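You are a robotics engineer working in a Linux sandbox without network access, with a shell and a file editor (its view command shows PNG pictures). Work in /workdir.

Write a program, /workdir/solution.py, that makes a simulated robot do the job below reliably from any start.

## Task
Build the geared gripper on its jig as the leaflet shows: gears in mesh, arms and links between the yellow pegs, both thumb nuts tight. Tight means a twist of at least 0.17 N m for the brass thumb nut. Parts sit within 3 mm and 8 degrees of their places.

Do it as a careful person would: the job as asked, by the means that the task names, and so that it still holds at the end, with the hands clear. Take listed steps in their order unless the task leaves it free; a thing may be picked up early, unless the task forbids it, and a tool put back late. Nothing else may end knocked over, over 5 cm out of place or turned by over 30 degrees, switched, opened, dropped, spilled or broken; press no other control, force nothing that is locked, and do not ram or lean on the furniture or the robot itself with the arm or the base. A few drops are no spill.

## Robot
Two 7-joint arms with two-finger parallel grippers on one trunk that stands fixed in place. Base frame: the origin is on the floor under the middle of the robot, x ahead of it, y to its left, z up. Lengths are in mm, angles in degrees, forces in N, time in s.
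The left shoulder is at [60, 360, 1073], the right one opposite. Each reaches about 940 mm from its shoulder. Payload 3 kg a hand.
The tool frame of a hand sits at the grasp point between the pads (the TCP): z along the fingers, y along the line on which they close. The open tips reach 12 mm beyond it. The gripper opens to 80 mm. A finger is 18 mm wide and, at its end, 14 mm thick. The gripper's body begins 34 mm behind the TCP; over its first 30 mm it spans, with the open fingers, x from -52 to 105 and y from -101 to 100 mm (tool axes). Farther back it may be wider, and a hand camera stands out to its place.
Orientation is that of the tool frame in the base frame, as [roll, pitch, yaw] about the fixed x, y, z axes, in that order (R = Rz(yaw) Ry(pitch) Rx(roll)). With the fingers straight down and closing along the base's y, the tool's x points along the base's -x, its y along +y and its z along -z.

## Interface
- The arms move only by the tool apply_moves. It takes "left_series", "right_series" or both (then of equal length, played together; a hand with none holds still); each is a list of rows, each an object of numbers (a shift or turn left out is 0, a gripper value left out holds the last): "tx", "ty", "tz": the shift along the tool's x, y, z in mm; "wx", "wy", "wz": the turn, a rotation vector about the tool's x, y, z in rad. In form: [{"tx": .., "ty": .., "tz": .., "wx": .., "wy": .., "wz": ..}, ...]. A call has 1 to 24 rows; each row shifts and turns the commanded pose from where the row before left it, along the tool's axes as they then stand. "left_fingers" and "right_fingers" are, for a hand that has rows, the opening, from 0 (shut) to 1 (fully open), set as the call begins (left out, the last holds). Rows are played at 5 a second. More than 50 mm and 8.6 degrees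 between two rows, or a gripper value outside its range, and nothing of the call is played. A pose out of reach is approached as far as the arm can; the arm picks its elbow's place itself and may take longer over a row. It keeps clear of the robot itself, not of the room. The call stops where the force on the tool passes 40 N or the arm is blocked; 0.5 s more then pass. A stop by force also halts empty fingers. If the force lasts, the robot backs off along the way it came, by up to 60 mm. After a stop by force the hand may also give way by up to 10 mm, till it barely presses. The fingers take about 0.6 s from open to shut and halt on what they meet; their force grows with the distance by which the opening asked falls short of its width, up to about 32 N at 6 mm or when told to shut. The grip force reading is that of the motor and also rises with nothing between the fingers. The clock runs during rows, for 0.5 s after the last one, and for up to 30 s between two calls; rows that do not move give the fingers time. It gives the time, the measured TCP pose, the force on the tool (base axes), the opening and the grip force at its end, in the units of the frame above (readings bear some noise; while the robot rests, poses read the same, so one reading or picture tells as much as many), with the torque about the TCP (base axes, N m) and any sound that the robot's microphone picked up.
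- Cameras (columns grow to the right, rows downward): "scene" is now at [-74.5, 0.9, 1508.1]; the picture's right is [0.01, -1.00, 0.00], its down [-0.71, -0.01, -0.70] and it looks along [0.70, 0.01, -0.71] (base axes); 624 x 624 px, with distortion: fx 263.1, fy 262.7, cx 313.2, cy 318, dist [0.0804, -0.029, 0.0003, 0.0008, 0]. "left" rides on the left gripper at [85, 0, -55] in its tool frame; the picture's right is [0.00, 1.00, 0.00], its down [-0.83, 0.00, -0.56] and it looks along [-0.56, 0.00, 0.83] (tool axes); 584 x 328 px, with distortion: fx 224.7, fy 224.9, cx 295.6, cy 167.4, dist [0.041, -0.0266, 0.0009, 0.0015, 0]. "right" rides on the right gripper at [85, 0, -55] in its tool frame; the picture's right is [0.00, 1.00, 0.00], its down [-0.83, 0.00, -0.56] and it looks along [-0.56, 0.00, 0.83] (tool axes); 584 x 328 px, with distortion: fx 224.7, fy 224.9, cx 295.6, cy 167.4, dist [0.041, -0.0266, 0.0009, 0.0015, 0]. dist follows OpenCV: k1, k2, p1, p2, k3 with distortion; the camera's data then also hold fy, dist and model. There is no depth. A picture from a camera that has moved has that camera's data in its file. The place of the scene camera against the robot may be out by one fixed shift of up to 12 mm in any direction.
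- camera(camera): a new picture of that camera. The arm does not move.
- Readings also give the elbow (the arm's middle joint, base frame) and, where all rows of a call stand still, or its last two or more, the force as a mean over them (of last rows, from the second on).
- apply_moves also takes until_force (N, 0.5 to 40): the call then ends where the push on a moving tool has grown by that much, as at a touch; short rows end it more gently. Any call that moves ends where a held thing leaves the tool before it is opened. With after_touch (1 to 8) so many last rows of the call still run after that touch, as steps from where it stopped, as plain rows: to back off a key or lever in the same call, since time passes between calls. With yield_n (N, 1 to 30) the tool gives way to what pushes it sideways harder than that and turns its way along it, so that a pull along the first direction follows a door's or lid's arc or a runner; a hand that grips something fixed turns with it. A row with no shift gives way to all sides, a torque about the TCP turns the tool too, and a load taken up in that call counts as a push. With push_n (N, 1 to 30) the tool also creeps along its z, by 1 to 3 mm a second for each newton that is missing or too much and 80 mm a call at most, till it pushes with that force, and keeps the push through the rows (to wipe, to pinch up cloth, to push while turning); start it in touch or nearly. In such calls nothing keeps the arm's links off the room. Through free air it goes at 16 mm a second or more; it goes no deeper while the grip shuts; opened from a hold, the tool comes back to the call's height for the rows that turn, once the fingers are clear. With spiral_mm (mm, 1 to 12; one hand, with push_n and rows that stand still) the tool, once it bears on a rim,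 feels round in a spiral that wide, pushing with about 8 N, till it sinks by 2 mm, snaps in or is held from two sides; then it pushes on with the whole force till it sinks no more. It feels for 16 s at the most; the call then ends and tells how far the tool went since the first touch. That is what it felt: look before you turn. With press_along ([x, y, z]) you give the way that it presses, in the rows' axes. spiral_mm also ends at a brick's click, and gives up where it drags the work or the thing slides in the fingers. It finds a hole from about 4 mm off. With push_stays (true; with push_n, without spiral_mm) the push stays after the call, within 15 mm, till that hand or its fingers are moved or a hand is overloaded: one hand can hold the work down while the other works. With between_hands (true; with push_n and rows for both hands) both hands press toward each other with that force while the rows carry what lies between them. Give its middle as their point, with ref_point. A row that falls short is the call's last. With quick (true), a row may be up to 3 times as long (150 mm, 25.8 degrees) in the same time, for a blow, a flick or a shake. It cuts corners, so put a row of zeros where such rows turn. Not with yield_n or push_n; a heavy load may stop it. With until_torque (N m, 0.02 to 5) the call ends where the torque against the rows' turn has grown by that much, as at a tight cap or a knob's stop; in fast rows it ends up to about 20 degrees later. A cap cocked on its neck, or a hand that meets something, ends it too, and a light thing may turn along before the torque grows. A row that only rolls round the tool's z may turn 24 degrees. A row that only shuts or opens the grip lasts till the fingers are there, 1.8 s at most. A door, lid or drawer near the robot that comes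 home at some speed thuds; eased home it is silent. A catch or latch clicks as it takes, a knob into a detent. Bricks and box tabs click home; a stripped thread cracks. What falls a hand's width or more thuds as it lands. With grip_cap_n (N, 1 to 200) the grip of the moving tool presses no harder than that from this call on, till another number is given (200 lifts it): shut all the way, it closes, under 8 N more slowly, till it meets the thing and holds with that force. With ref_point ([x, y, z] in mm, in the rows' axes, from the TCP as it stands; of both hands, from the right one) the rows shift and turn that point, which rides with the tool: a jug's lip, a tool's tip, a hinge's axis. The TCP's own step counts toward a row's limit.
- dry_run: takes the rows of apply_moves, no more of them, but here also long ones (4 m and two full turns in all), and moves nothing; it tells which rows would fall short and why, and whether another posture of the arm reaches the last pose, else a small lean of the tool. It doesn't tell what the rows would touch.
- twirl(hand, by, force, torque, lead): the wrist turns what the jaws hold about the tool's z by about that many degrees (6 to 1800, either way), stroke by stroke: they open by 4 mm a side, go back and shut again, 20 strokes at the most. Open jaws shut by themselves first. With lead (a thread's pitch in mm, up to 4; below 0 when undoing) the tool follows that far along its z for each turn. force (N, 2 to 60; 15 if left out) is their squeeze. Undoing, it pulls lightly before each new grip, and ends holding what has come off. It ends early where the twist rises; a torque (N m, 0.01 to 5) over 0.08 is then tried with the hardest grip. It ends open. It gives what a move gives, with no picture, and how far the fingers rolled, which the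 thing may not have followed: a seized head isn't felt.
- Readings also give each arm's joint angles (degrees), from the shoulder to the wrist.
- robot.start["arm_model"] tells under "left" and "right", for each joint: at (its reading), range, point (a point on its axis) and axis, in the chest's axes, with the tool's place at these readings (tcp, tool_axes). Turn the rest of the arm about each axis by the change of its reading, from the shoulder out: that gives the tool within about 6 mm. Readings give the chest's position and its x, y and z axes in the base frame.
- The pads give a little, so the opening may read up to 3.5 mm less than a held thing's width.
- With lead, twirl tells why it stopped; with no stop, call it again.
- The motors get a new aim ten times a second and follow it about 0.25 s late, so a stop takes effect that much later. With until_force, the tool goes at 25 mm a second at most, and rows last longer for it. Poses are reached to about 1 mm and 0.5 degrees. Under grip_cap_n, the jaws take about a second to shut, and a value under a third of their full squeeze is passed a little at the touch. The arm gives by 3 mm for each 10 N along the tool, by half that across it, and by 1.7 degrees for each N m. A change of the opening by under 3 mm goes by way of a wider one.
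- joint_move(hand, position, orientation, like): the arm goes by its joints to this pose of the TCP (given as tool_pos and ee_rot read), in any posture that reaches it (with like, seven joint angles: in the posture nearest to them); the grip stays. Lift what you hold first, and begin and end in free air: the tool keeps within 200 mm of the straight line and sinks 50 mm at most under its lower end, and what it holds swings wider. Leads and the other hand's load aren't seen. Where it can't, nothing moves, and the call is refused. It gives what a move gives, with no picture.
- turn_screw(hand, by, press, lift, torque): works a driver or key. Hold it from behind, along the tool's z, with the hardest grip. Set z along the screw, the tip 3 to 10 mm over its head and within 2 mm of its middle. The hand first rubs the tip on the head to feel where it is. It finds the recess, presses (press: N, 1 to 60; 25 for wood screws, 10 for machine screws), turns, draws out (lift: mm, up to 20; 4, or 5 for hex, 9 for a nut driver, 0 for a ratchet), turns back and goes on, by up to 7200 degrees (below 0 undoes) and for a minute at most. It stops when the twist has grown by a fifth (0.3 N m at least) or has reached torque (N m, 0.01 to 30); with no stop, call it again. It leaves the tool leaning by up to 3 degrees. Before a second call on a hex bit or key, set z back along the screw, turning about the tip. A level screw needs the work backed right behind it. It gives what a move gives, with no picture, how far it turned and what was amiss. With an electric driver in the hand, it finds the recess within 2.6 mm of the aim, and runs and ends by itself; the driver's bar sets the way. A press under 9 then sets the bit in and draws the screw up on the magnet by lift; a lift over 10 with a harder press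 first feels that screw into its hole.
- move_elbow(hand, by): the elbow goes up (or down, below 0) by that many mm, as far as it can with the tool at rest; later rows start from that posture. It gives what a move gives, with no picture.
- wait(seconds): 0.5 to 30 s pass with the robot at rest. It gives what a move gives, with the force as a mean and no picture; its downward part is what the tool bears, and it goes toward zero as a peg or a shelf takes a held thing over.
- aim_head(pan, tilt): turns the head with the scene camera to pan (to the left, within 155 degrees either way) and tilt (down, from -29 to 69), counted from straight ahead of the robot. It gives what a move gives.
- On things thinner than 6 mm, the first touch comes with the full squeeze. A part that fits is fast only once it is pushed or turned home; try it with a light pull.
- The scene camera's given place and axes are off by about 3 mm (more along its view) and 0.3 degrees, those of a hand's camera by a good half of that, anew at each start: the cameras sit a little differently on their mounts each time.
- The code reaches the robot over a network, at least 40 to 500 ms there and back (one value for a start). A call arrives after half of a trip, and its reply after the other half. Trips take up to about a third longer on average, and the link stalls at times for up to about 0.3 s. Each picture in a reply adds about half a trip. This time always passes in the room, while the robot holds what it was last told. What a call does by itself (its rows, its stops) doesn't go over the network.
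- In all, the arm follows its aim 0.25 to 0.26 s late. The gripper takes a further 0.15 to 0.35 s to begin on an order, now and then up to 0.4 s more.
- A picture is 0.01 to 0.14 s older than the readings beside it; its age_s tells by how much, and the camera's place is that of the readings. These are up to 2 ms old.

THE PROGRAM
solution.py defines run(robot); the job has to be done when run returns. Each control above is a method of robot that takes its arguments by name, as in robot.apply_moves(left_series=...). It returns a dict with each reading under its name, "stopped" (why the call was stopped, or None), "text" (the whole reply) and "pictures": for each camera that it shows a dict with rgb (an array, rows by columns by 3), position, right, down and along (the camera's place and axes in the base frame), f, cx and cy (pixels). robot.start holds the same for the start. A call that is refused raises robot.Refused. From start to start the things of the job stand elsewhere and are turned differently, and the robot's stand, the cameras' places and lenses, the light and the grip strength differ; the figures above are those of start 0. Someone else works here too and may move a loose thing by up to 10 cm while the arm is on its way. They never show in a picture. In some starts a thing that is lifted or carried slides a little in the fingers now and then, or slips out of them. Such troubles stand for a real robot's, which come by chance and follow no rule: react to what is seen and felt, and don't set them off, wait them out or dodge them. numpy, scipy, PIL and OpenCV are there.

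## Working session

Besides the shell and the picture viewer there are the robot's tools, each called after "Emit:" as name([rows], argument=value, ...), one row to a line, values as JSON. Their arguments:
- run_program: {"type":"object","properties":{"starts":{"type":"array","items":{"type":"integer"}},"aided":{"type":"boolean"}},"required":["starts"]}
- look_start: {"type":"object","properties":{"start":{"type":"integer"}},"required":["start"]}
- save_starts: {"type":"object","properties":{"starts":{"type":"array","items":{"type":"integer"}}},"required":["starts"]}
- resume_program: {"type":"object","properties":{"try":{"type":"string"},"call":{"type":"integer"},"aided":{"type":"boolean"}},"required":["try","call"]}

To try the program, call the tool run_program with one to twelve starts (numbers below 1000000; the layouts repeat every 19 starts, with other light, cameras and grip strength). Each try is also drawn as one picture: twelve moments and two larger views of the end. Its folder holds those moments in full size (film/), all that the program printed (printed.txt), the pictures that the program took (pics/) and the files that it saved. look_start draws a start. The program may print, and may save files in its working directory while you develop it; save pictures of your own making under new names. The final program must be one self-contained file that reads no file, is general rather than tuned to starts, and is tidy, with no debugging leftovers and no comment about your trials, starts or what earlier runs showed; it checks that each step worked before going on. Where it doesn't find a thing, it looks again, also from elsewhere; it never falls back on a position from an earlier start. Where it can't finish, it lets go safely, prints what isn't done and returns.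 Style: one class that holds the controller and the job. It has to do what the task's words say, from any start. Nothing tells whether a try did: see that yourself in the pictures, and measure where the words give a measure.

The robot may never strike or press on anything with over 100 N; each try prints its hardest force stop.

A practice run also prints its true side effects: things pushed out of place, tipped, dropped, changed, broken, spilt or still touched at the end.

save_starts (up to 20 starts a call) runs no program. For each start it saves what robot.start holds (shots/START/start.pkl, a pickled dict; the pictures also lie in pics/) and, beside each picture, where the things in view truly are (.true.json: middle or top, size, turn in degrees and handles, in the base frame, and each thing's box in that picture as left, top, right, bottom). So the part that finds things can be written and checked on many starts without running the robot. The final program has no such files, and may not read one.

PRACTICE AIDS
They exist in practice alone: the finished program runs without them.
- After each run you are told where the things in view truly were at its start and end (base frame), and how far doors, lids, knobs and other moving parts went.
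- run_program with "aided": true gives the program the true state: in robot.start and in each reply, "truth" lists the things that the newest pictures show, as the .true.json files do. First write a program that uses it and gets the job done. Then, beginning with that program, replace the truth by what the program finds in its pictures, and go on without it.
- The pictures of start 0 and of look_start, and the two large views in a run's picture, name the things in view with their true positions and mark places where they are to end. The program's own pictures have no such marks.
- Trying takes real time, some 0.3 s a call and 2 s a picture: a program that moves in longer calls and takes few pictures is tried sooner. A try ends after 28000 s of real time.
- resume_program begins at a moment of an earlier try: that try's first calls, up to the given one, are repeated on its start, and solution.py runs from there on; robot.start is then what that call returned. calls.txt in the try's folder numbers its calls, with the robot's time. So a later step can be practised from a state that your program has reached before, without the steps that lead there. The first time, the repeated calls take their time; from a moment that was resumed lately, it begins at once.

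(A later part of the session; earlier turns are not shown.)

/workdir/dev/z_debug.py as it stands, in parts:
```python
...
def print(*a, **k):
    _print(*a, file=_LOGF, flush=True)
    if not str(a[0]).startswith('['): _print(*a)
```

Emit:
run_program(starts=[51,52,53,54,55,56,57,58,59,60,61,62])

```text
start 51: the program ran to its end; ended at 1021 s after 574 calls; force stops 0; side effects: none; picture: runs/031_start51/film.png
truly, at the start (base frame, mm): gear arm middle [653.0, 62.0, 750.0], turned 11.0 degrees; straight link middle [626.0, -158.0, 750.0], turned -7.0 degrees; left jaw middle [751.0, -219.0, 751.0], turned -89.0 degrees; gear arm middle [636.0, 203.0, 750.0], turned 65.0 degrees; straight link middle [621.0, -237.0, 750.0], turned 174.0 degrees; right jaw middle [701.0, -318.0, 751.0], turned -6.0 degrees; drive pinion middle [767.0, -316.0, 753.0], turned -173.0 degrees; cover plate middle [750.0, 78.0, 744.0], turned 10.0 degrees; brass thumb nut middle [727.0, 162.0, 747.0], turned -168.0 degrees; brass thumb nut middle [812.0, 191.0, 747.0], turned 149.0 degrees; ink pad middle [650.0, -500.0, 808.0], turned -90.0 degrees; rubber stamp middle [810.0, -490.0, 839.0], turned -90.0 degrees; blue lead middle [653.0, 345.0, 743.0]; test card middle [630.0, -670.0, 800.0], turned -85.0 degrees; blue plug middle [742.0, 319.0, 746.0], turned -90.0 degrees; gripper jig middle [717.0, -60.0, 762.0], turned -90.0 degrees
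truly, at the end (base frame, mm): gear arm middle [692.0, -31.0, 768.0], turned 36.0 degrees; straight link middle [732.0, -37.0, 768.0], turned 36.0 degrees; left jaw middle [754.0, -27.0, 777.0], turned -90.0 degrees; gear arm middle [692.0, -88.0, 768.0], turned -37.0 degrees; straight link middle [732.0, -82.0, 768.0], turned -37.0 degrees; right jaw middle [754.0, -92.0, 777.0], turned -90.0 degrees; drive pinion middle [647.0, -79.0, 771.0], turned -90.0 degrees; cover plate middle [679.0, -59.0, 770.0], turned -90.0 degrees; brass thumb nut middle [701.0, -59.0, 782.0], turned -111.0 degrees; brass thumb nut middle [647.0, -45.0, 782.0], turned -118.0 degrees; ink pad middle [650.0, -500.0, 808.0], turned -90.0 degrees; red lead middle [654.0, 475.0, 743.0]; test card middle [630.0, -670.0, 800.0], turned -85.0 degrees; blue lead middle [653.0, 345.0, 743.0]; red plug middle [740.0, 449.0, 746.0], turned -90.0 degrees; red plug middle [740.0, 501.0, 746.0], turned -90.0 degrees
the gear arm slipped out of the fingers
front nut: tight with 0.28 N m after 6.1 turns
rear nut: tight with 0.27 N m after 6.1 turns
the gripper is built

start 52: the program ran to its end; ended at 908 s after 497 calls; force stops 0; side effects: none; picture: runs/031_start52/film.png
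truly, at the start (base frame, mm): gear arm middle [668.0, 67.0, 750.0], turned 38.0 degrees; straight link middle [623.0, -191.0, 750.0], turned -1.0 degrees; left jaw middle [720.0, -225.0, 751.0], turned -93.0 degrees; gear arm middle [595.0, 157.0, 750.0], turned -5.0 degrees; straight link middle [591.0, -225.0, 750.0], turned -4.0 degrees; right jaw middle [710.0, -314.0, 751.0], turned -150.0 degrees; drive pinion middle [557.0, -294.0, 753.0], turned 13.0 degrees; cover plate middle [634.0, 248.0, 744.0], turned 72.0 degrees; brass thumb nut middle [752.0, 53.0, 747.0], turned -169.0 degrees; brass thumb nut middle [723.0, 208.0, 747.0], turned 148.0 degrees; ink pad middle [600.0, -500.0, 808.0], turned -90.0 degrees; rubber stamp middle [760.0, -490.0, 839.0], turned -90.0 degrees; gripper jig middle [667.0, -60.0, 762.0], turned -90.0 degrees; blue lead middle [603.0, 345.0, 743.0]; gripper leaflet middle [838.0, -60.0, 889.0], turned -90.0 degrees; blue plug middle [692.0, 319.0, 746.0], turned -90.0 degrees
truly, at the end (base frame, mm): gear arm middle [642.0, -89.0, 768.0], turned -39.0 degrees; straight link middle [683.0, -38.0, 768.0], turned 36.0 degrees; left jaw middle [705.0, -28.0, 777.0], turned -92.0 degrees; gear arm middle [643.0, -32.0, 768.0], turned 37.0 degrees; straight link middle [682.0, -83.0, 768.0], turned -39.0 degrees; right jaw middle [703.0, -94.0, 777.0], turned -89.0 degrees; drive pinion middle [598.0, -80.0, 771.0], turned 48.0 degrees; cover plate middle [630.0, -60.0, 770.0], turned -91.0 degrees; brass thumb nut middle [598.0, -46.0, 782.0], turned -128.0 degrees; brass thumb nut middle [652.0, -60.0, 782.0], turned -96.0 degrees; ink pad middle [600.0, -500.0, 808.0], turned -90.0 degrees; red lead middle [604.0, 475.0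, 743.0]; test card middle [580.0, -670.0, 800.0], turned -85.0 degrees; blue lead middle [603.0, 345.0, 743.0]; red plug middle [690.0, 449.0, 746.0], turned -90.0 degrees; red plug middle [690.0, 501.0, 746.0], turned -90.0 degrees
front nut: tight with 0.28 N m after 6.1 turns
rear nut: tight with 0.28 N m after 6.1 turns
the gripper is built

start 53: the program ran to its end; ended at 870 s after 488 calls; force stops 0; side effects: none; picture: runs/031_start53/film.png
truly, at the start (base frame, mm): gear arm middle [578.0, 117.0, 750.0], turned -127.0 degrees; straight link middle [596.0, -134.0, 750.0], turned 1.0 degrees; left jaw middle [692.0, -139.0, 751.0], turned -88.0 degrees; gear arm middle [573.0, 264.0, 750.0], turned -105.0 degrees; straight link middle [590.0, -190.0, 750.0], turned -1.0 degrees; right jaw middle [696.0, -243.0, 751.0], turned 48.0 degrees; drive pinion middle [533.0, -77.0, 753.0], turned 109.0 degrees; cover plate middle [712.0, 126.0, 744.0], turned -96.0 degrees; brass thumb nut middle [669.0, 228.0, 747.0], turned 170.0 degrees; brass thumb nut middle [661.0, 296.0, 747.0], turned -16.0 degrees; ink pad middle [600.0, -450.0, 808.0], turned -90.0 degrees; rubber stamp middle [760.0, -440.0, 839.0], turned -90.0 degrees; blue lead middle [603.0, 395.0, 743.0]; gripper jig middle [667.0, -10.0, 762.0], turned -90.0 degrees; gripper leaflet middle [833.0, 9.0, 889.0], turned -90.0 degrees; nail brush middle [780.0, -600.0, 817.0], turned -100.0 degrees
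truly, at the end (base frame, mm): gear arm middle [643.0, 20.0, 768.0], turned 38.0 degrees; straight link middle [683.0, 13.0, 768.0], turned 38.0 degrees; left jaw middle [706.0, 25.0, 777.0], turned -90.0 degrees; gear arm middle [643.0, -38.0, 768.0], turned -38.0 degrees; straight link middle [683.0, -32.0, 768.0], turned -36.0 degrees; right jaw middle [705.0, -42.0, 777.0], turned -88.0 degrees; drive pinion middle [598.0, -29.0, 771.0], turned 137.0 degrees; cover plate middle [631.0, -10.0, 770.0], turned -90.0 degrees; brass thumb nut middle [599.0, 5.0, 782.0], turned -137.0 degrees; brass thumb nut middle [653.0, -10.0, 782.0], turned 28.0 degrees; ink pad middle [600.0, -450.0, 808.0], turned -90.0 degrees; test card middle [580.0, -620.0, 800.0], turned -85.0 degrees; red lead middle [604.0, 525.0, 743.0]; blue lead middle [603.0, 395.0, 743.0]; red plug middle [690.0, 499.0, 746.0], turned -90.0 degrees; blue plug middle [692.0, 421.0, 746.0], turned -90.0 degrees
front nut: tight with 0.33 N m after 6.1 turns
rear nut: tight with 0.30 N m after 6.1 turns
the gripper is built

start 54: the program ran to its end; ended at 867 s after 518 calls; force stops 0; side effects: none; picture: runs/031_start54/film.png
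truly, at the start (base frame, mm): gear arm middle [590.0, 83.0, 750.0], turned 0.0 degrees; straight link middle [609.0, -164.0, 750.0], turned -35.0 degrees; left jaw middle [726.0, -171.0, 751.0], turned -86.0 degrees; gear arm middle [566.0, 180.0, 750.0], turned -11.0 degrees; straight link middle [603.0, -264.0, 750.0], turned -30.0 degrees; right jaw middle [716.0, -282.0, 751.0], turned -90.0 degrees; drive pinion middle [549.0, -319.0, 753.0], turned 166.0 degrees; cover plate middle [710.0, 58.0, 744.0], turned -93.0 degrees; brass thumb nut middle [678.0, 143.0, 747.0], turned 179.0 degrees; brass thumb nut middle [750.0, 156.0, 747.0], turned 135.0 degrees; ink pad middle [600.0, -500.0, 808.0], turned -90.0 degrees; gripper leaflet middle [844.0, -53.0, 889.0], turned -90.0 degrees; blue plug middle [692.0, 319.0, 746.0], turned -90.0 degrees; rubber stamp middle [760.0, -490.0, 839.0], turned -90.0 degrees; gripper jig middle [667.0, -60.0, 762.0], turned -90.0 degrees; blue lead middle [603.0, 345.0, 743.0]
truly, at the end (base frame, mm): gear arm middle [643.0, -89.0, 768.0], turned -37.0 degrees; straight link middle [683.0, -37.0, 768.0], turned 38.0 degrees; left jaw middle [704.0, -26.0, 777.0], turned -90.0 degrees; gear arm middle [643.0, -31.0, 768.0], turned 38.0 degrees; straight link middle [684.0, -83.0, 768.0], turned -37.0 degrees; right jaw middle [706.0, -93.0, 777.0], turned -90.0 degrees; drive pinion middle [599.0, -81.0, 771.0], turned -176.0 degrees; cover plate middle [630.0, -60.0, 770.0], turned -89.0 degrees; brass thumb nut middle [653.0, -60.0, 782.0], turned -132.0 degrees; brass thumb nut middle [599.0, -47.0, 782.0], turned 173.0 degrees; ink pad middle [600.0, -500.0, 808.0], turned -90.0 degrees; red lead middle [604.0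, 475.0, 743.0]; test card middle [580.0, -670.0, 800.0], turned -85.0 degrees; blue lead middle [603.0, 345.0, 743.0]; red plug middle [690.0, 449.0, 746.0], turned -90.0 degrees; red plug middle [690.0, 501.0, 746.0], turned -90.0 degrees
front nut: tight with 0.32 N m after 6.1 turns
rear nut: tight with 0.28 N m after 6.1 turns
the gripper is built

start 55: the program ran to its end; ended at 841 s after 501 calls; force stops 0; side effects: none; picture: runs/031_start55/film.png
truly, at the start (base frame, mm): gear arm middle [590.0, 56.0, 750.0], turned -9.0 degrees; straight link middle [570.0, -185.0, 750.0], turned -18.0 degrees; left jaw middle [700.0, -220.0, 751.0], turned 50.0 degrees; gear arm middle [589.0, 147.0, 750.0], turned -43.0 degrees; straight link middle [564.0, -229.0, 750.0], turned -5.0 degrees; right jaw middle [573.0, -312.0, 751.0], turned 144.0 degrees; drive pinion middle [676.0, -298.0, 753.0], turned 100.0 degrees; cover plate middle [711.0, 74.0, 744.0], turned -87.0 degrees; brass thumb nut middle [688.0, 171.0, 747.0], turned -170.0 degrees; brass thumb nut middle [739.0, 194.0, 747.0], turned -38.0 degrees; ink pad middle [600.0, -500.0, 808.0], turned -90.0 degrees; gripper jig middle [667.0, -60.0, 762.0], turned -90.0 degrees; gripper leaflet middle [838.0, -60.0, 889.0], turned -90.0 degrees; blue plug middle [692.0, 319.0, 746.0], turned -90.0 degrees; blue lead middle [603.0, 345.0, 743.0]; rubber stamp middle [760.0, -490.0, 839.0], turned -90.0 degrees
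truly, at the end (base frame, mm): gear arm middle [642.0, -89.0, 768.0], turned -39.0 degrees; straight link middle [683.0, -37.0, 768.0], turned 37.0 degrees; left jaw middle [705.0, -25.0, 777.0], turned -90.0 degrees; gear arm middle [642.0, -31.0, 768.0], turned 38.0 degrees; straight link middle [682.0, -83.0, 768.0], turned -39.0 degrees; right jaw middle [703.0, -95.0, 777.0], turned -91.0 degrees; drive pinion middle [597.0, -80.0, 771.0], turned -179.0 degrees; cover plate middle [629.0, -60.0, 770.0], turned -90.0 degrees; brass thumb nut middle [652.0, -60.0, 782.0], turned -112.0 degrees; brass thumb nut middle [598.0, -46.0, 782.0], turned 66.0 degrees; ink pad middle [600.0, -500.0, 808.0], turned -90.0 degrees; red lead middle [604.0, 475.0, 743.0]; test card middle [580.0, -670.0, 800.0], turned -85.0 degrees; blue lead middle [603.0, 345.0, 743.0]; red plug middle [690.0, 449.0, 746.0], turned -90.0 degrees; red plug middle [690.0, 501.0, 746.0], turned -90.0 degrees
front nut: tight with 0.24 N m after 6.3 turns
rear nut: tight with 0.26 N m after 6.2 turns
the gripper is built

start 56: the program ran to its end; ended at 930 s after 528 calls; force stops 0; side effects: none; picture: runs/031_start56/film.png
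truly, at the start (base frame, mm): gear arm middle [558.0, 111.0, 750.0], turned 94.0 degrees; straight link middle [560.0, -115.0, 750.0], turned -21.0 degrees; left jaw middle [720.0, -203.0, 751.0], turned 53.0 degrees; gear arm middle [583.0, 223.0, 750.0], turned -5.0 degrees; straight link middle [560.0, -183.0, 750.0], turned 38.0 degrees; right jaw middle [603.0, -269.0, 751.0], turned 41.0 degrees; drive pinion middle [529.0, -17.0, 753.0], turned 33.0 degrees; cover plate middle [726.0, 126.0, 744.0], turned -90.0 degrees; brass thumb nut middle [684.0, 216.0, 747.0], turned 148.0 degrees; brass thumb nut middle [773.0, 233.0, 747.0], turned -106.0 degrees; ink pad middle [600.0, -450.0, 808.0], turned -90.0 degrees; gripper jig middle [667.0, -10.0, 762.0], turned -90.0 degrees; blue lead middle [603.0, 395.0, 743.0]; rubber stamp middle [760.0, -440.0, 839.0], turned -90.0 degrees; gripper leaflet middle [838.0, -10.0, 889.0], turned -90.0 degrees; blue plug middle [692.0, 369.0, 746.0], turned -90.0 degrees
truly, at the end (base frame, mm): gear arm middle [642.0, 20.0, 768.0], turned 36.0 degrees; straight link middle [682.0, 13.0, 768.0], turned 36.0 degrees; left jaw middle [704.0, 24.0, 777.0], turned -91.0 degrees; gear arm middle [642.0, -37.0, 768.0], turned -38.0 degrees; straight link middle [682.0, -32.0, 768.0], turned -38.0 degrees; right jaw middle [703.0, -43.0, 777.0], turned -90.0 degrees; drive pinion middle [597.0, -28.0, 771.0], turned 47.0 degrees; cover plate middle [630.0, -9.0, 770.0], turned -90.0 degrees; brass thumb nut middle [651.0, -9.0, 782.0], turned -158.0 degrees; brass thumb nut middle [598.0, 6.0, 782.0], turned -170.0 degrees; ink pad middle [600.0, -450.0, 808.0], turned -90.0 degrees; test card middle [580.0, -620.0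, 800.0], turned -85.0 degrees; red lead middle [604.0, 525.0, 743.0]; blue lead middle [603.0, 395.0, 743.0]; red plug middle [690.0, 499.0, 746.0], turned -90.0 degrees; blue plug middle [692.0, 421.0, 746.0], turned -90.0 degrees
front nut: tight with 0.26 N m after 6.1 turns
rear nut: tight with 0.27 N m after 6.1 turns
the gripper is built

start 57: the program ran to its end; ended at 952 s after 483 calls; force stops 0; side effects: none; picture: runs/031_start57/film.png
truly, at the start (base frame, mm): gear arm middle [641.0, 85.0, 750.0], turned 166.0 degrees; straight link middle [609.0, -183.0, 750.0], turned -20.0 degrees; left jaw middle [750.0, -207.0, 751.0], turned -81.0 degrees; gear arm middle [631.0, 200.0, 750.0], turned -16.0 degrees; straight link middle [609.0, -245.0, 750.0], turned -12.0 degrees; right jaw middle [711.0, -296.0, 751.0], turned 105.0 degrees; drive pinion middle [617.0, -294.0, 753.0], turned 19.0 degrees; cover plate middle [772.0, 65.0, 744.0], turned -88.0 degrees; brass thumb nut middle [752.0, 197.0, 747.0], turned -175.0 degrees; brass thumb nut middle [789.0, 147.0, 747.0], turned 169.0 degrees; ink pad middle [650.0, -500.0, 808.0], turned -90.0 degrees; gripper jig middle [717.0, -60.0, 762.0], turned -90.0 degrees; blue lead middle [653.0, 345.0, 743.0]; blue plug middle [742.0, 319.0, 746.0], turned -90.0 degrees; blue plug middle [742.0, 371.0, 746.0], turned -90.0 degrees; rubber stamp middle [810.0, -490.0, 839.0], turned -90.0 degrees
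truly, at the end (base frame, mm): gear arm middle [693.0, -33.0, 768.0], turned 39.0 degrees; left jaw middle [754.0, -27.0, 777.0], turned -89.0 degrees; gear arm middle [694.0, -90.0, 768.0], turned -36.0 degrees; straight link middle [734.0, -83.0, 768.0], turned -36.0 degrees; right jaw middle [755.0, -93.0, 777.0], turned -89.0 degrees; drive pinion middle [649.0, -82.0, 771.0], turned 136.0 degrees; cover plate middle [681.0, -62.0, 770.0], turned -89.0 degrees; brass thumb nut middle [703.0, -61.0, 782.0], turned -149.0 degrees; brass thumb nut middle [649.0, -48.0, 782.0], turned -151.0 degrees; ink pad middle [650.0, -500.0, 808.0], turned -90.0 degrees; red lead middle [654.0, 475.0, 743.0]; test card middle [630.0, -670.0, 800.0], turned -85.0 degrees; blue lead middle [653.0, 345.0, 743.0]; red plug middle [740.0, 449.0, 746.0], turned -90.0 degrees; red plug middle [740.0, 501.0, 746.0], turned -90.0 degrees; blue plug middle [742.0, 371.0, 746.0], turned -90.0 degrees
front nut: tight with 0.33 N m after 6.1 turns
rear nut: tight with 0.30 N m after 6.1 turns
the gripper is built

start 58: the program ran to its end; ended at 816 s after 484 calls; force stops 0; side effects: none; picture: runs/031_start58/film.png
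truly, at the start (base frame, mm): gear arm middle [585.0, 188.0, 750.0], turned -170.0 degrees; straight link middle [561.0, -62.0, 750.0], turned 4.0 degrees; left jaw middle [712.0, -104.0, 751.0], turned -69.0 degrees; gear arm middle [597.0, 295.0, 750.0], turned 12.0 degrees; straight link middle [599.0, -142.0, 750.0], turned 83.0 degrees; right jaw middle [693.0, -213.0, 751.0], turned -86.0 degrees; drive pinion middle [622.0, -76.0, 753.0], turned 180.0 degrees; cover plate middle [722.0, 169.0, 744.0], turned -85.0 degrees; brass thumb nut middle [686.0, 283.0, 747.0], turned 177.0 degrees; brass thumb nut middle [746.0, 268.0, 747.0], turned -153.0 degrees; blue plug middle [692.0, 419.0, 746.0], turned -90.0 degrees; blue lead middle [603.0, 445.0, 743.0]; ink pad middle [600.0, -400.0, 808.0], turned -90.0 degrees; blue plug middle [692.0, 471.0, 746.0], turned -90.0 degrees; rubber stamp middle [760.0, -390.0, 839.0], turned -90.0 degrees; gripper leaflet middle [838.0, 40.0, 889.0], turned -90.0 degrees
truly, at the end (base frame, mm): gear arm middle [643.0, 69.0, 768.0], turned 38.0 degrees; straight link middle [684.0, 63.0, 768.0], turned 38.0 degrees; left jaw middle [706.0, 75.0, 777.0], turned -91.0 degrees; gear arm middle [643.0, 12.0, 768.0], turned -37.0 degrees; straight link middle [684.0, 18.0, 768.0], turned -37.0 degrees; right jaw middle [705.0, 7.0, 777.0], turned -89.0 degrees; drive pinion middle [599.0, 20.0, 771.0], turned -177.0 degrees; cover plate middle [631.0, 40.0, 770.0], turned -90.0 degrees; brass thumb nut middle [653.0, 40.0, 782.0], turned -133.0 degrees; brass thumb nut middle [599.0, 54.0, 782.0], turned -46.0 degrees; ink pad middle [600.0, -400.0, 808.0], turned -90.0 degrees; test card middle [580.0, -570.0, 800.0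], turned -85.0 degrees; blue lead middle [603.0, 445.0, 743.0]; red lead middle [604.0, 575.0, 743.0]; blue plug middle [692.0, 471.0, 746.0], turned -90.0 degrees; blue plug middle [692.0, 419.0, 746.0], turned -90.0 degrees
front nut: tight with 0.28 N m after 6.1 turns
rear nut: tight with 0.27 N m after 6.1 turns
the gripper is built

start 59: the program ran to its end; ended at 918 s after 518 calls; force stops 0; side effects: none; picture: runs/031_start59/film.png
truly, at the start (base frame, mm): gear arm middle [589.0, 176.0, 750.0], turned 64.0 degrees; straight link middle [671.0, -126.0, 750.0], turned -179.0 degrees; left jaw middle [724.0, -65.0, 751.0], turned -91.0 degrees; gear arm middle [575.0, 298.0, 750.0], turned -37.0 degrees; straight link middle [584.0, -84.0, 750.0], turned 1.0 degrees; right jaw middle [639.0, -194.0, 751.0], turned -73.0 degrees; drive pinion middle [741.0, -184.0, 753.0], turned 110.0 degrees; cover plate middle [701.0, 172.0, 744.0], turned -89.0 degrees; brass thumb nut middle [707.0, 241.0, 747.0], turned 179.0 degrees; brass thumb nut middle [752.0, 275.0, 747.0], turned 178.0 degrees; ink pad middle [600.0, -400.0, 808.0], turned -90.0 degrees; rubber stamp middle [760.0, -390.0, 839.0], turned -90.0 degrees; gripper jig middle [667.0, 40.0, 762.0], turned -90.0 degrees; gripper leaflet middle [838.0, 40.0, 889.0], turned -90.0 degrees; blue lead middle [603.0, 445.0, 743.0]; blue plug middle [692.0, 419.0, 746.0], turned -90.0 degrees
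truly, at the end (base frame, mm): gear arm middle [643.0, 69.0, 768.0], turned 38.0 degrees; straight link middle [683.0, 18.0, 768.0], turned -37.0 degrees; left jaw middle [704.0, 76.0, 777.0], turned -90.0 degrees; gear arm middle [643.0, 12.0, 768.0], turned -37.0 degrees; straight link middle [683.0, 63.0, 768.0], turned 39.0 degrees; right jaw middle [705.0, 8.0, 777.0], turned -90.0 degrees; drive pinion middle [598.0, 20.0, 771.0], turned 89.0 degrees; cover plate middle [629.0, 40.0, 770.0], turned -90.0 degrees; brass thumb nut middle [652.0, 40.0, 782.0], turned -136.0 degrees; brass thumb nut middle [598.0, 55.0, 782.0], turned -78.0 degrees; ink pad middle [600.0, -400.0, 808.0], turned -90.0 degrees; test card middle [580.0, -570.0, 800.0], turned -85.0 degrees; blue lead middle [603.0, 445.0, 743.0]; red lead middle [604.0, 575.0, 743.0]; blue plug middle [692.0, 471.0, 746.0], turned -90.0 degrees; blue plug middle [692.0, 419.0, 746.0], turned -90.0 degrees
front nut: tight with 0.33 N m after 6.2 turns
rear nut: tight with 0.26 N m after 6.2 turns
the gripper is built

start 60: the program ran to its end; ended at 959 s after 534 calls; force stops 0; side effects: none; picture: runs/031_start60/film.png
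truly, at the start (base frame, mm): gear arm middle [644.0, 66.0, 750.0], turned -1.0 degrees; straight link middle [655.0, -166.0, 750.0], turned 22.0 degrees; left jaw middle [753.0, -177.0, 751.0], turned -83.0 degrees; gear arm middle [633.0, 138.0, 750.0], turned -162.0 degrees; straight link middle [619.0, -263.0, 750.0], turned -16.0 degrees; right jaw middle [727.0, -280.0, 751.0], turned -107.0 degrees; drive pinion middle [713.0, -346.0, 753.0], turned 84.0 degrees; cover plate middle [630.0, 252.0, 744.0], turned 162.0 degrees; brass thumb nut middle [736.0, 129.0, 747.0], turned 140.0 degrees; brass thumb nut middle [727.0, 73.0, 747.0], turned 159.0 degrees; ink pad middle [650.0, -500.0, 808.0], turned -90.0 degrees; blue plug middle [742.0, 319.0, 746.0], turned -90.0 degrees; blue lead middle [653.0, 345.0, 743.0]; gripper jig middle [717.0, -60.0, 762.0], turned -90.0 degrees; gripper leaflet middle [884.0, -47.0, 889.0], turned -90.0 degrees; blue plug middle [742.0, 371.0, 746.0], turned -90.0 degrees
truly, at the end (base frame, mm): gear arm middle [694.0, -89.0, 768.0], turned -37.0 degrees; straight link middle [734.0, -38.0, 768.0], turned 37.0 degrees; left jaw middle [755.0, -26.0, 777.0], turned -89.0 degrees; gear arm middle [694.0, -32.0, 768.0], turned 38.0 degrees; straight link middle [734.0, -83.0, 768.0], turned -36.0 degrees; right jaw middle [755.0, -93.0, 777.0], turned -88.0 degrees; drive pinion middle [649.0, -81.0, 771.0], turned -133.0 degrees; cover plate middle [682.0, -61.0, 770.0], turned -90.0 degrees; brass thumb nut middle [649.0, -47.0, 782.0], turned -168.0 degrees; brass thumb nut middle [703.0, -61.0, 782.0], turned -134.0 degrees; ink pad middle [650.0, -500.0, 808.0], turned -90.0 degrees; red lead middle [654.0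, 475.0, 743.0]; test card middle [630.0, -670.0, 800.0], turned -85.0 degrees; blue lead middle [653.0, 345.0, 743.0]; red plug middle [740.0, 449.0, 746.0], turned -90.0 degrees; red plug middle [740.0, 501.0, 746.0], turned -90.0 degrees
the fingers, 0.2 mm apart, do not hold the right jaw as planned
front nut: tight with 0.29 N m after 6.2 turns
rear nut: tight with 0.27 N m after 6.2 turns
the gripper is built

start 61: the program ran to its end; ended at 1076 s after 601 calls; force stops 0; side effects: none; picture: runs/031_start61/film.png
truly, at the start (base frame, mm): gear arm middle [687.0, 232.0, 750.0], turned 151.0 degrees; straight link middle [721.0, 0.0, 750.0], turned 4.0 degrees; left jaw middle [804.0, -57.0, 751.0], turned 79.0 degrees; gear arm middle [730.0, 354.0, 750.0], turned 27.0 degrees; straight link middle [683.0, -69.0, 750.0], turned 5.0 degrees; right jaw middle [809.0, -158.0, 751.0], turned 52.0 degrees; drive pinion middle [703.0, -152.0, 753.0], turned -170.0 degrees; cover plate middle [801.0, 204.0, 744.0], turned -88.0 degrees; brass thumb nut middle [805.0, 284.0, 747.0], turned -137.0 degrees; brass thumb nut middle [887.0, 354.0, 747.0], turned -162.0 degrees; ink pad middle [700.0, -350.0, 808.0], turned -90.0 degrees; rubber stamp middle [860.0, -340.0, 839.0], turned -90.0 degrees; blue lead middle [703.0, 495.0, 743.0]; gripper jig middle [767.0, 90.0, 762.0], turned -90.0 degrees; blue plug middle [792.0, 469.0, 746.0], turned -90.0 degrees
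truly, at the end (base frame, mm): gear arm middle [743.0, 61.0, 768.0], turned -38.0 degrees; straight link middle [783.0, 67.0, 768.0], turned -38.0 degrees; left jaw middle [805.0, 122.0, 777.0], turned -92.0 degrees; gear arm middle [744.0, 119.0, 768.0], turned 36.0 degrees; straight link middle [784.0, 112.0, 768.0], turned 36.0 degrees; right jaw middle [806.0, 56.0, 777.0], turned -90.0 degrees; drive pinion middle [699.0, 70.0, 771.0], turned -91.0 degrees; cover plate middle [730.0, 90.0, 770.0], turned -90.0 degrees; brass thumb nut middle [753.0, 90.0, 782.0], turned -86.0 degrees; brass thumb nut middle [699.0, 104.0, 782.0], turned -112.0 degrees; test card middle [680.0, -520.0, 800.0], turned -85.0 degrees; ink pad middle [700.0, -350.0, 808.0], turned -90.0 degrees; blue lead middle [703.0, 495.0, 743.0]; red lead middle [704.0, 625.0, 743.0]
front nut: tight with 0.30 N m after 6.2 turns
rear nut: tight with 0.26 N m after 6.1 turns
the gripper is built

start 62: the program ran to its end; ended at 962 s after 555 calls; force stops 0; side effects: none; picture: runs/031_start62/film.png
truly, at the start (base frame, mm): gear arm middle [588.0, 123.0, 750.0], turned 8.0 degrees; straight link middle [599.0, -107.0, 750.0], turned -16.0 degrees; left jaw middle [722.0, -181.0, 751.0], turned -87.0 degrees; gear arm middle [708.0, 241.0, 750.0], turned -27.0 degrees; straight link middle [576.0, -178.0, 750.0], turned 6.0 degrees; right jaw middle [722.0, -287.0, 751.0], turned -98.0 degrees; drive pinion middle [637.0, -264.0, 753.0], turned 57.0 degrees; cover plate middle [728.0, 144.0, 744.0], turned -97.0 degrees; brass thumb nut middle [629.0, 270.0, 747.0], turned 95.0 degrees; brass thumb nut middle [839.0, 243.0, 747.0], turned -106.0 degrees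; ink pad middle [600.0, -450.0, 808.0], turned -90.0 degrees; rubber stamp middle [760.0, -440.0, 839.0], turned -90.0 degrees; blue lead middle [603.0, 395.0, 743.0]; gripper jig middle [667.0, -10.0, 762.0], turned -90.0 degrees; blue plug middle [692.0, 369.0, 746.0], turned -90.0 degrees; blue plug middle [692.0, 421.0, 746.0], turned -90.0 degrees
truly, at the end (base frame, mm): gear arm middle [642.0, 20.0, 768.0], turned 37.0 degrees; straight link middle [682.0, 14.0, 768.0], turned 37.0 degrees; left jaw middle [704.0, 25.0, 777.0], turned -92.0 degrees; gear arm middle [641.0, -37.0, 768.0], turned -37.0 degrees; straight link middle [681.0, -31.0, 768.0], turned -38.0 degrees; right jaw middle [703.0, -42.0, 777.0], turned -91.0 degrees; drive pinion middle [596.0, -28.0, 771.0], turned 134.0 degrees; cover plate middle [629.0, -8.0, 770.0], turned -90.0 degrees; brass thumb nut middle [651.0, -9.0, 782.0], turned 144.0 degrees; brass thumb nut middle [597.0, 6.0, 782.0], turned -6.0 degrees; ink pad middle [600.0, -450.0, 808.0], turned -90.0 degrees; test card middle [580.0, -620.0, 800.0], turned -85.0 degrees; red lead middle [604.0, 525.0, 743.0]; blue lead middle [603.0, 395.0, 743.0]; red plug middle [690.0, 499.0, 746.0], turned -90.0 degrees; blue plug middle [692.0, 421.0, 746.0], turned -90.0 degrees
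front nut: tight with 0.35 N m after 6.1 turns
rear nut: tight with 0.28 N m after 6.1 turns
the gripper is built
```

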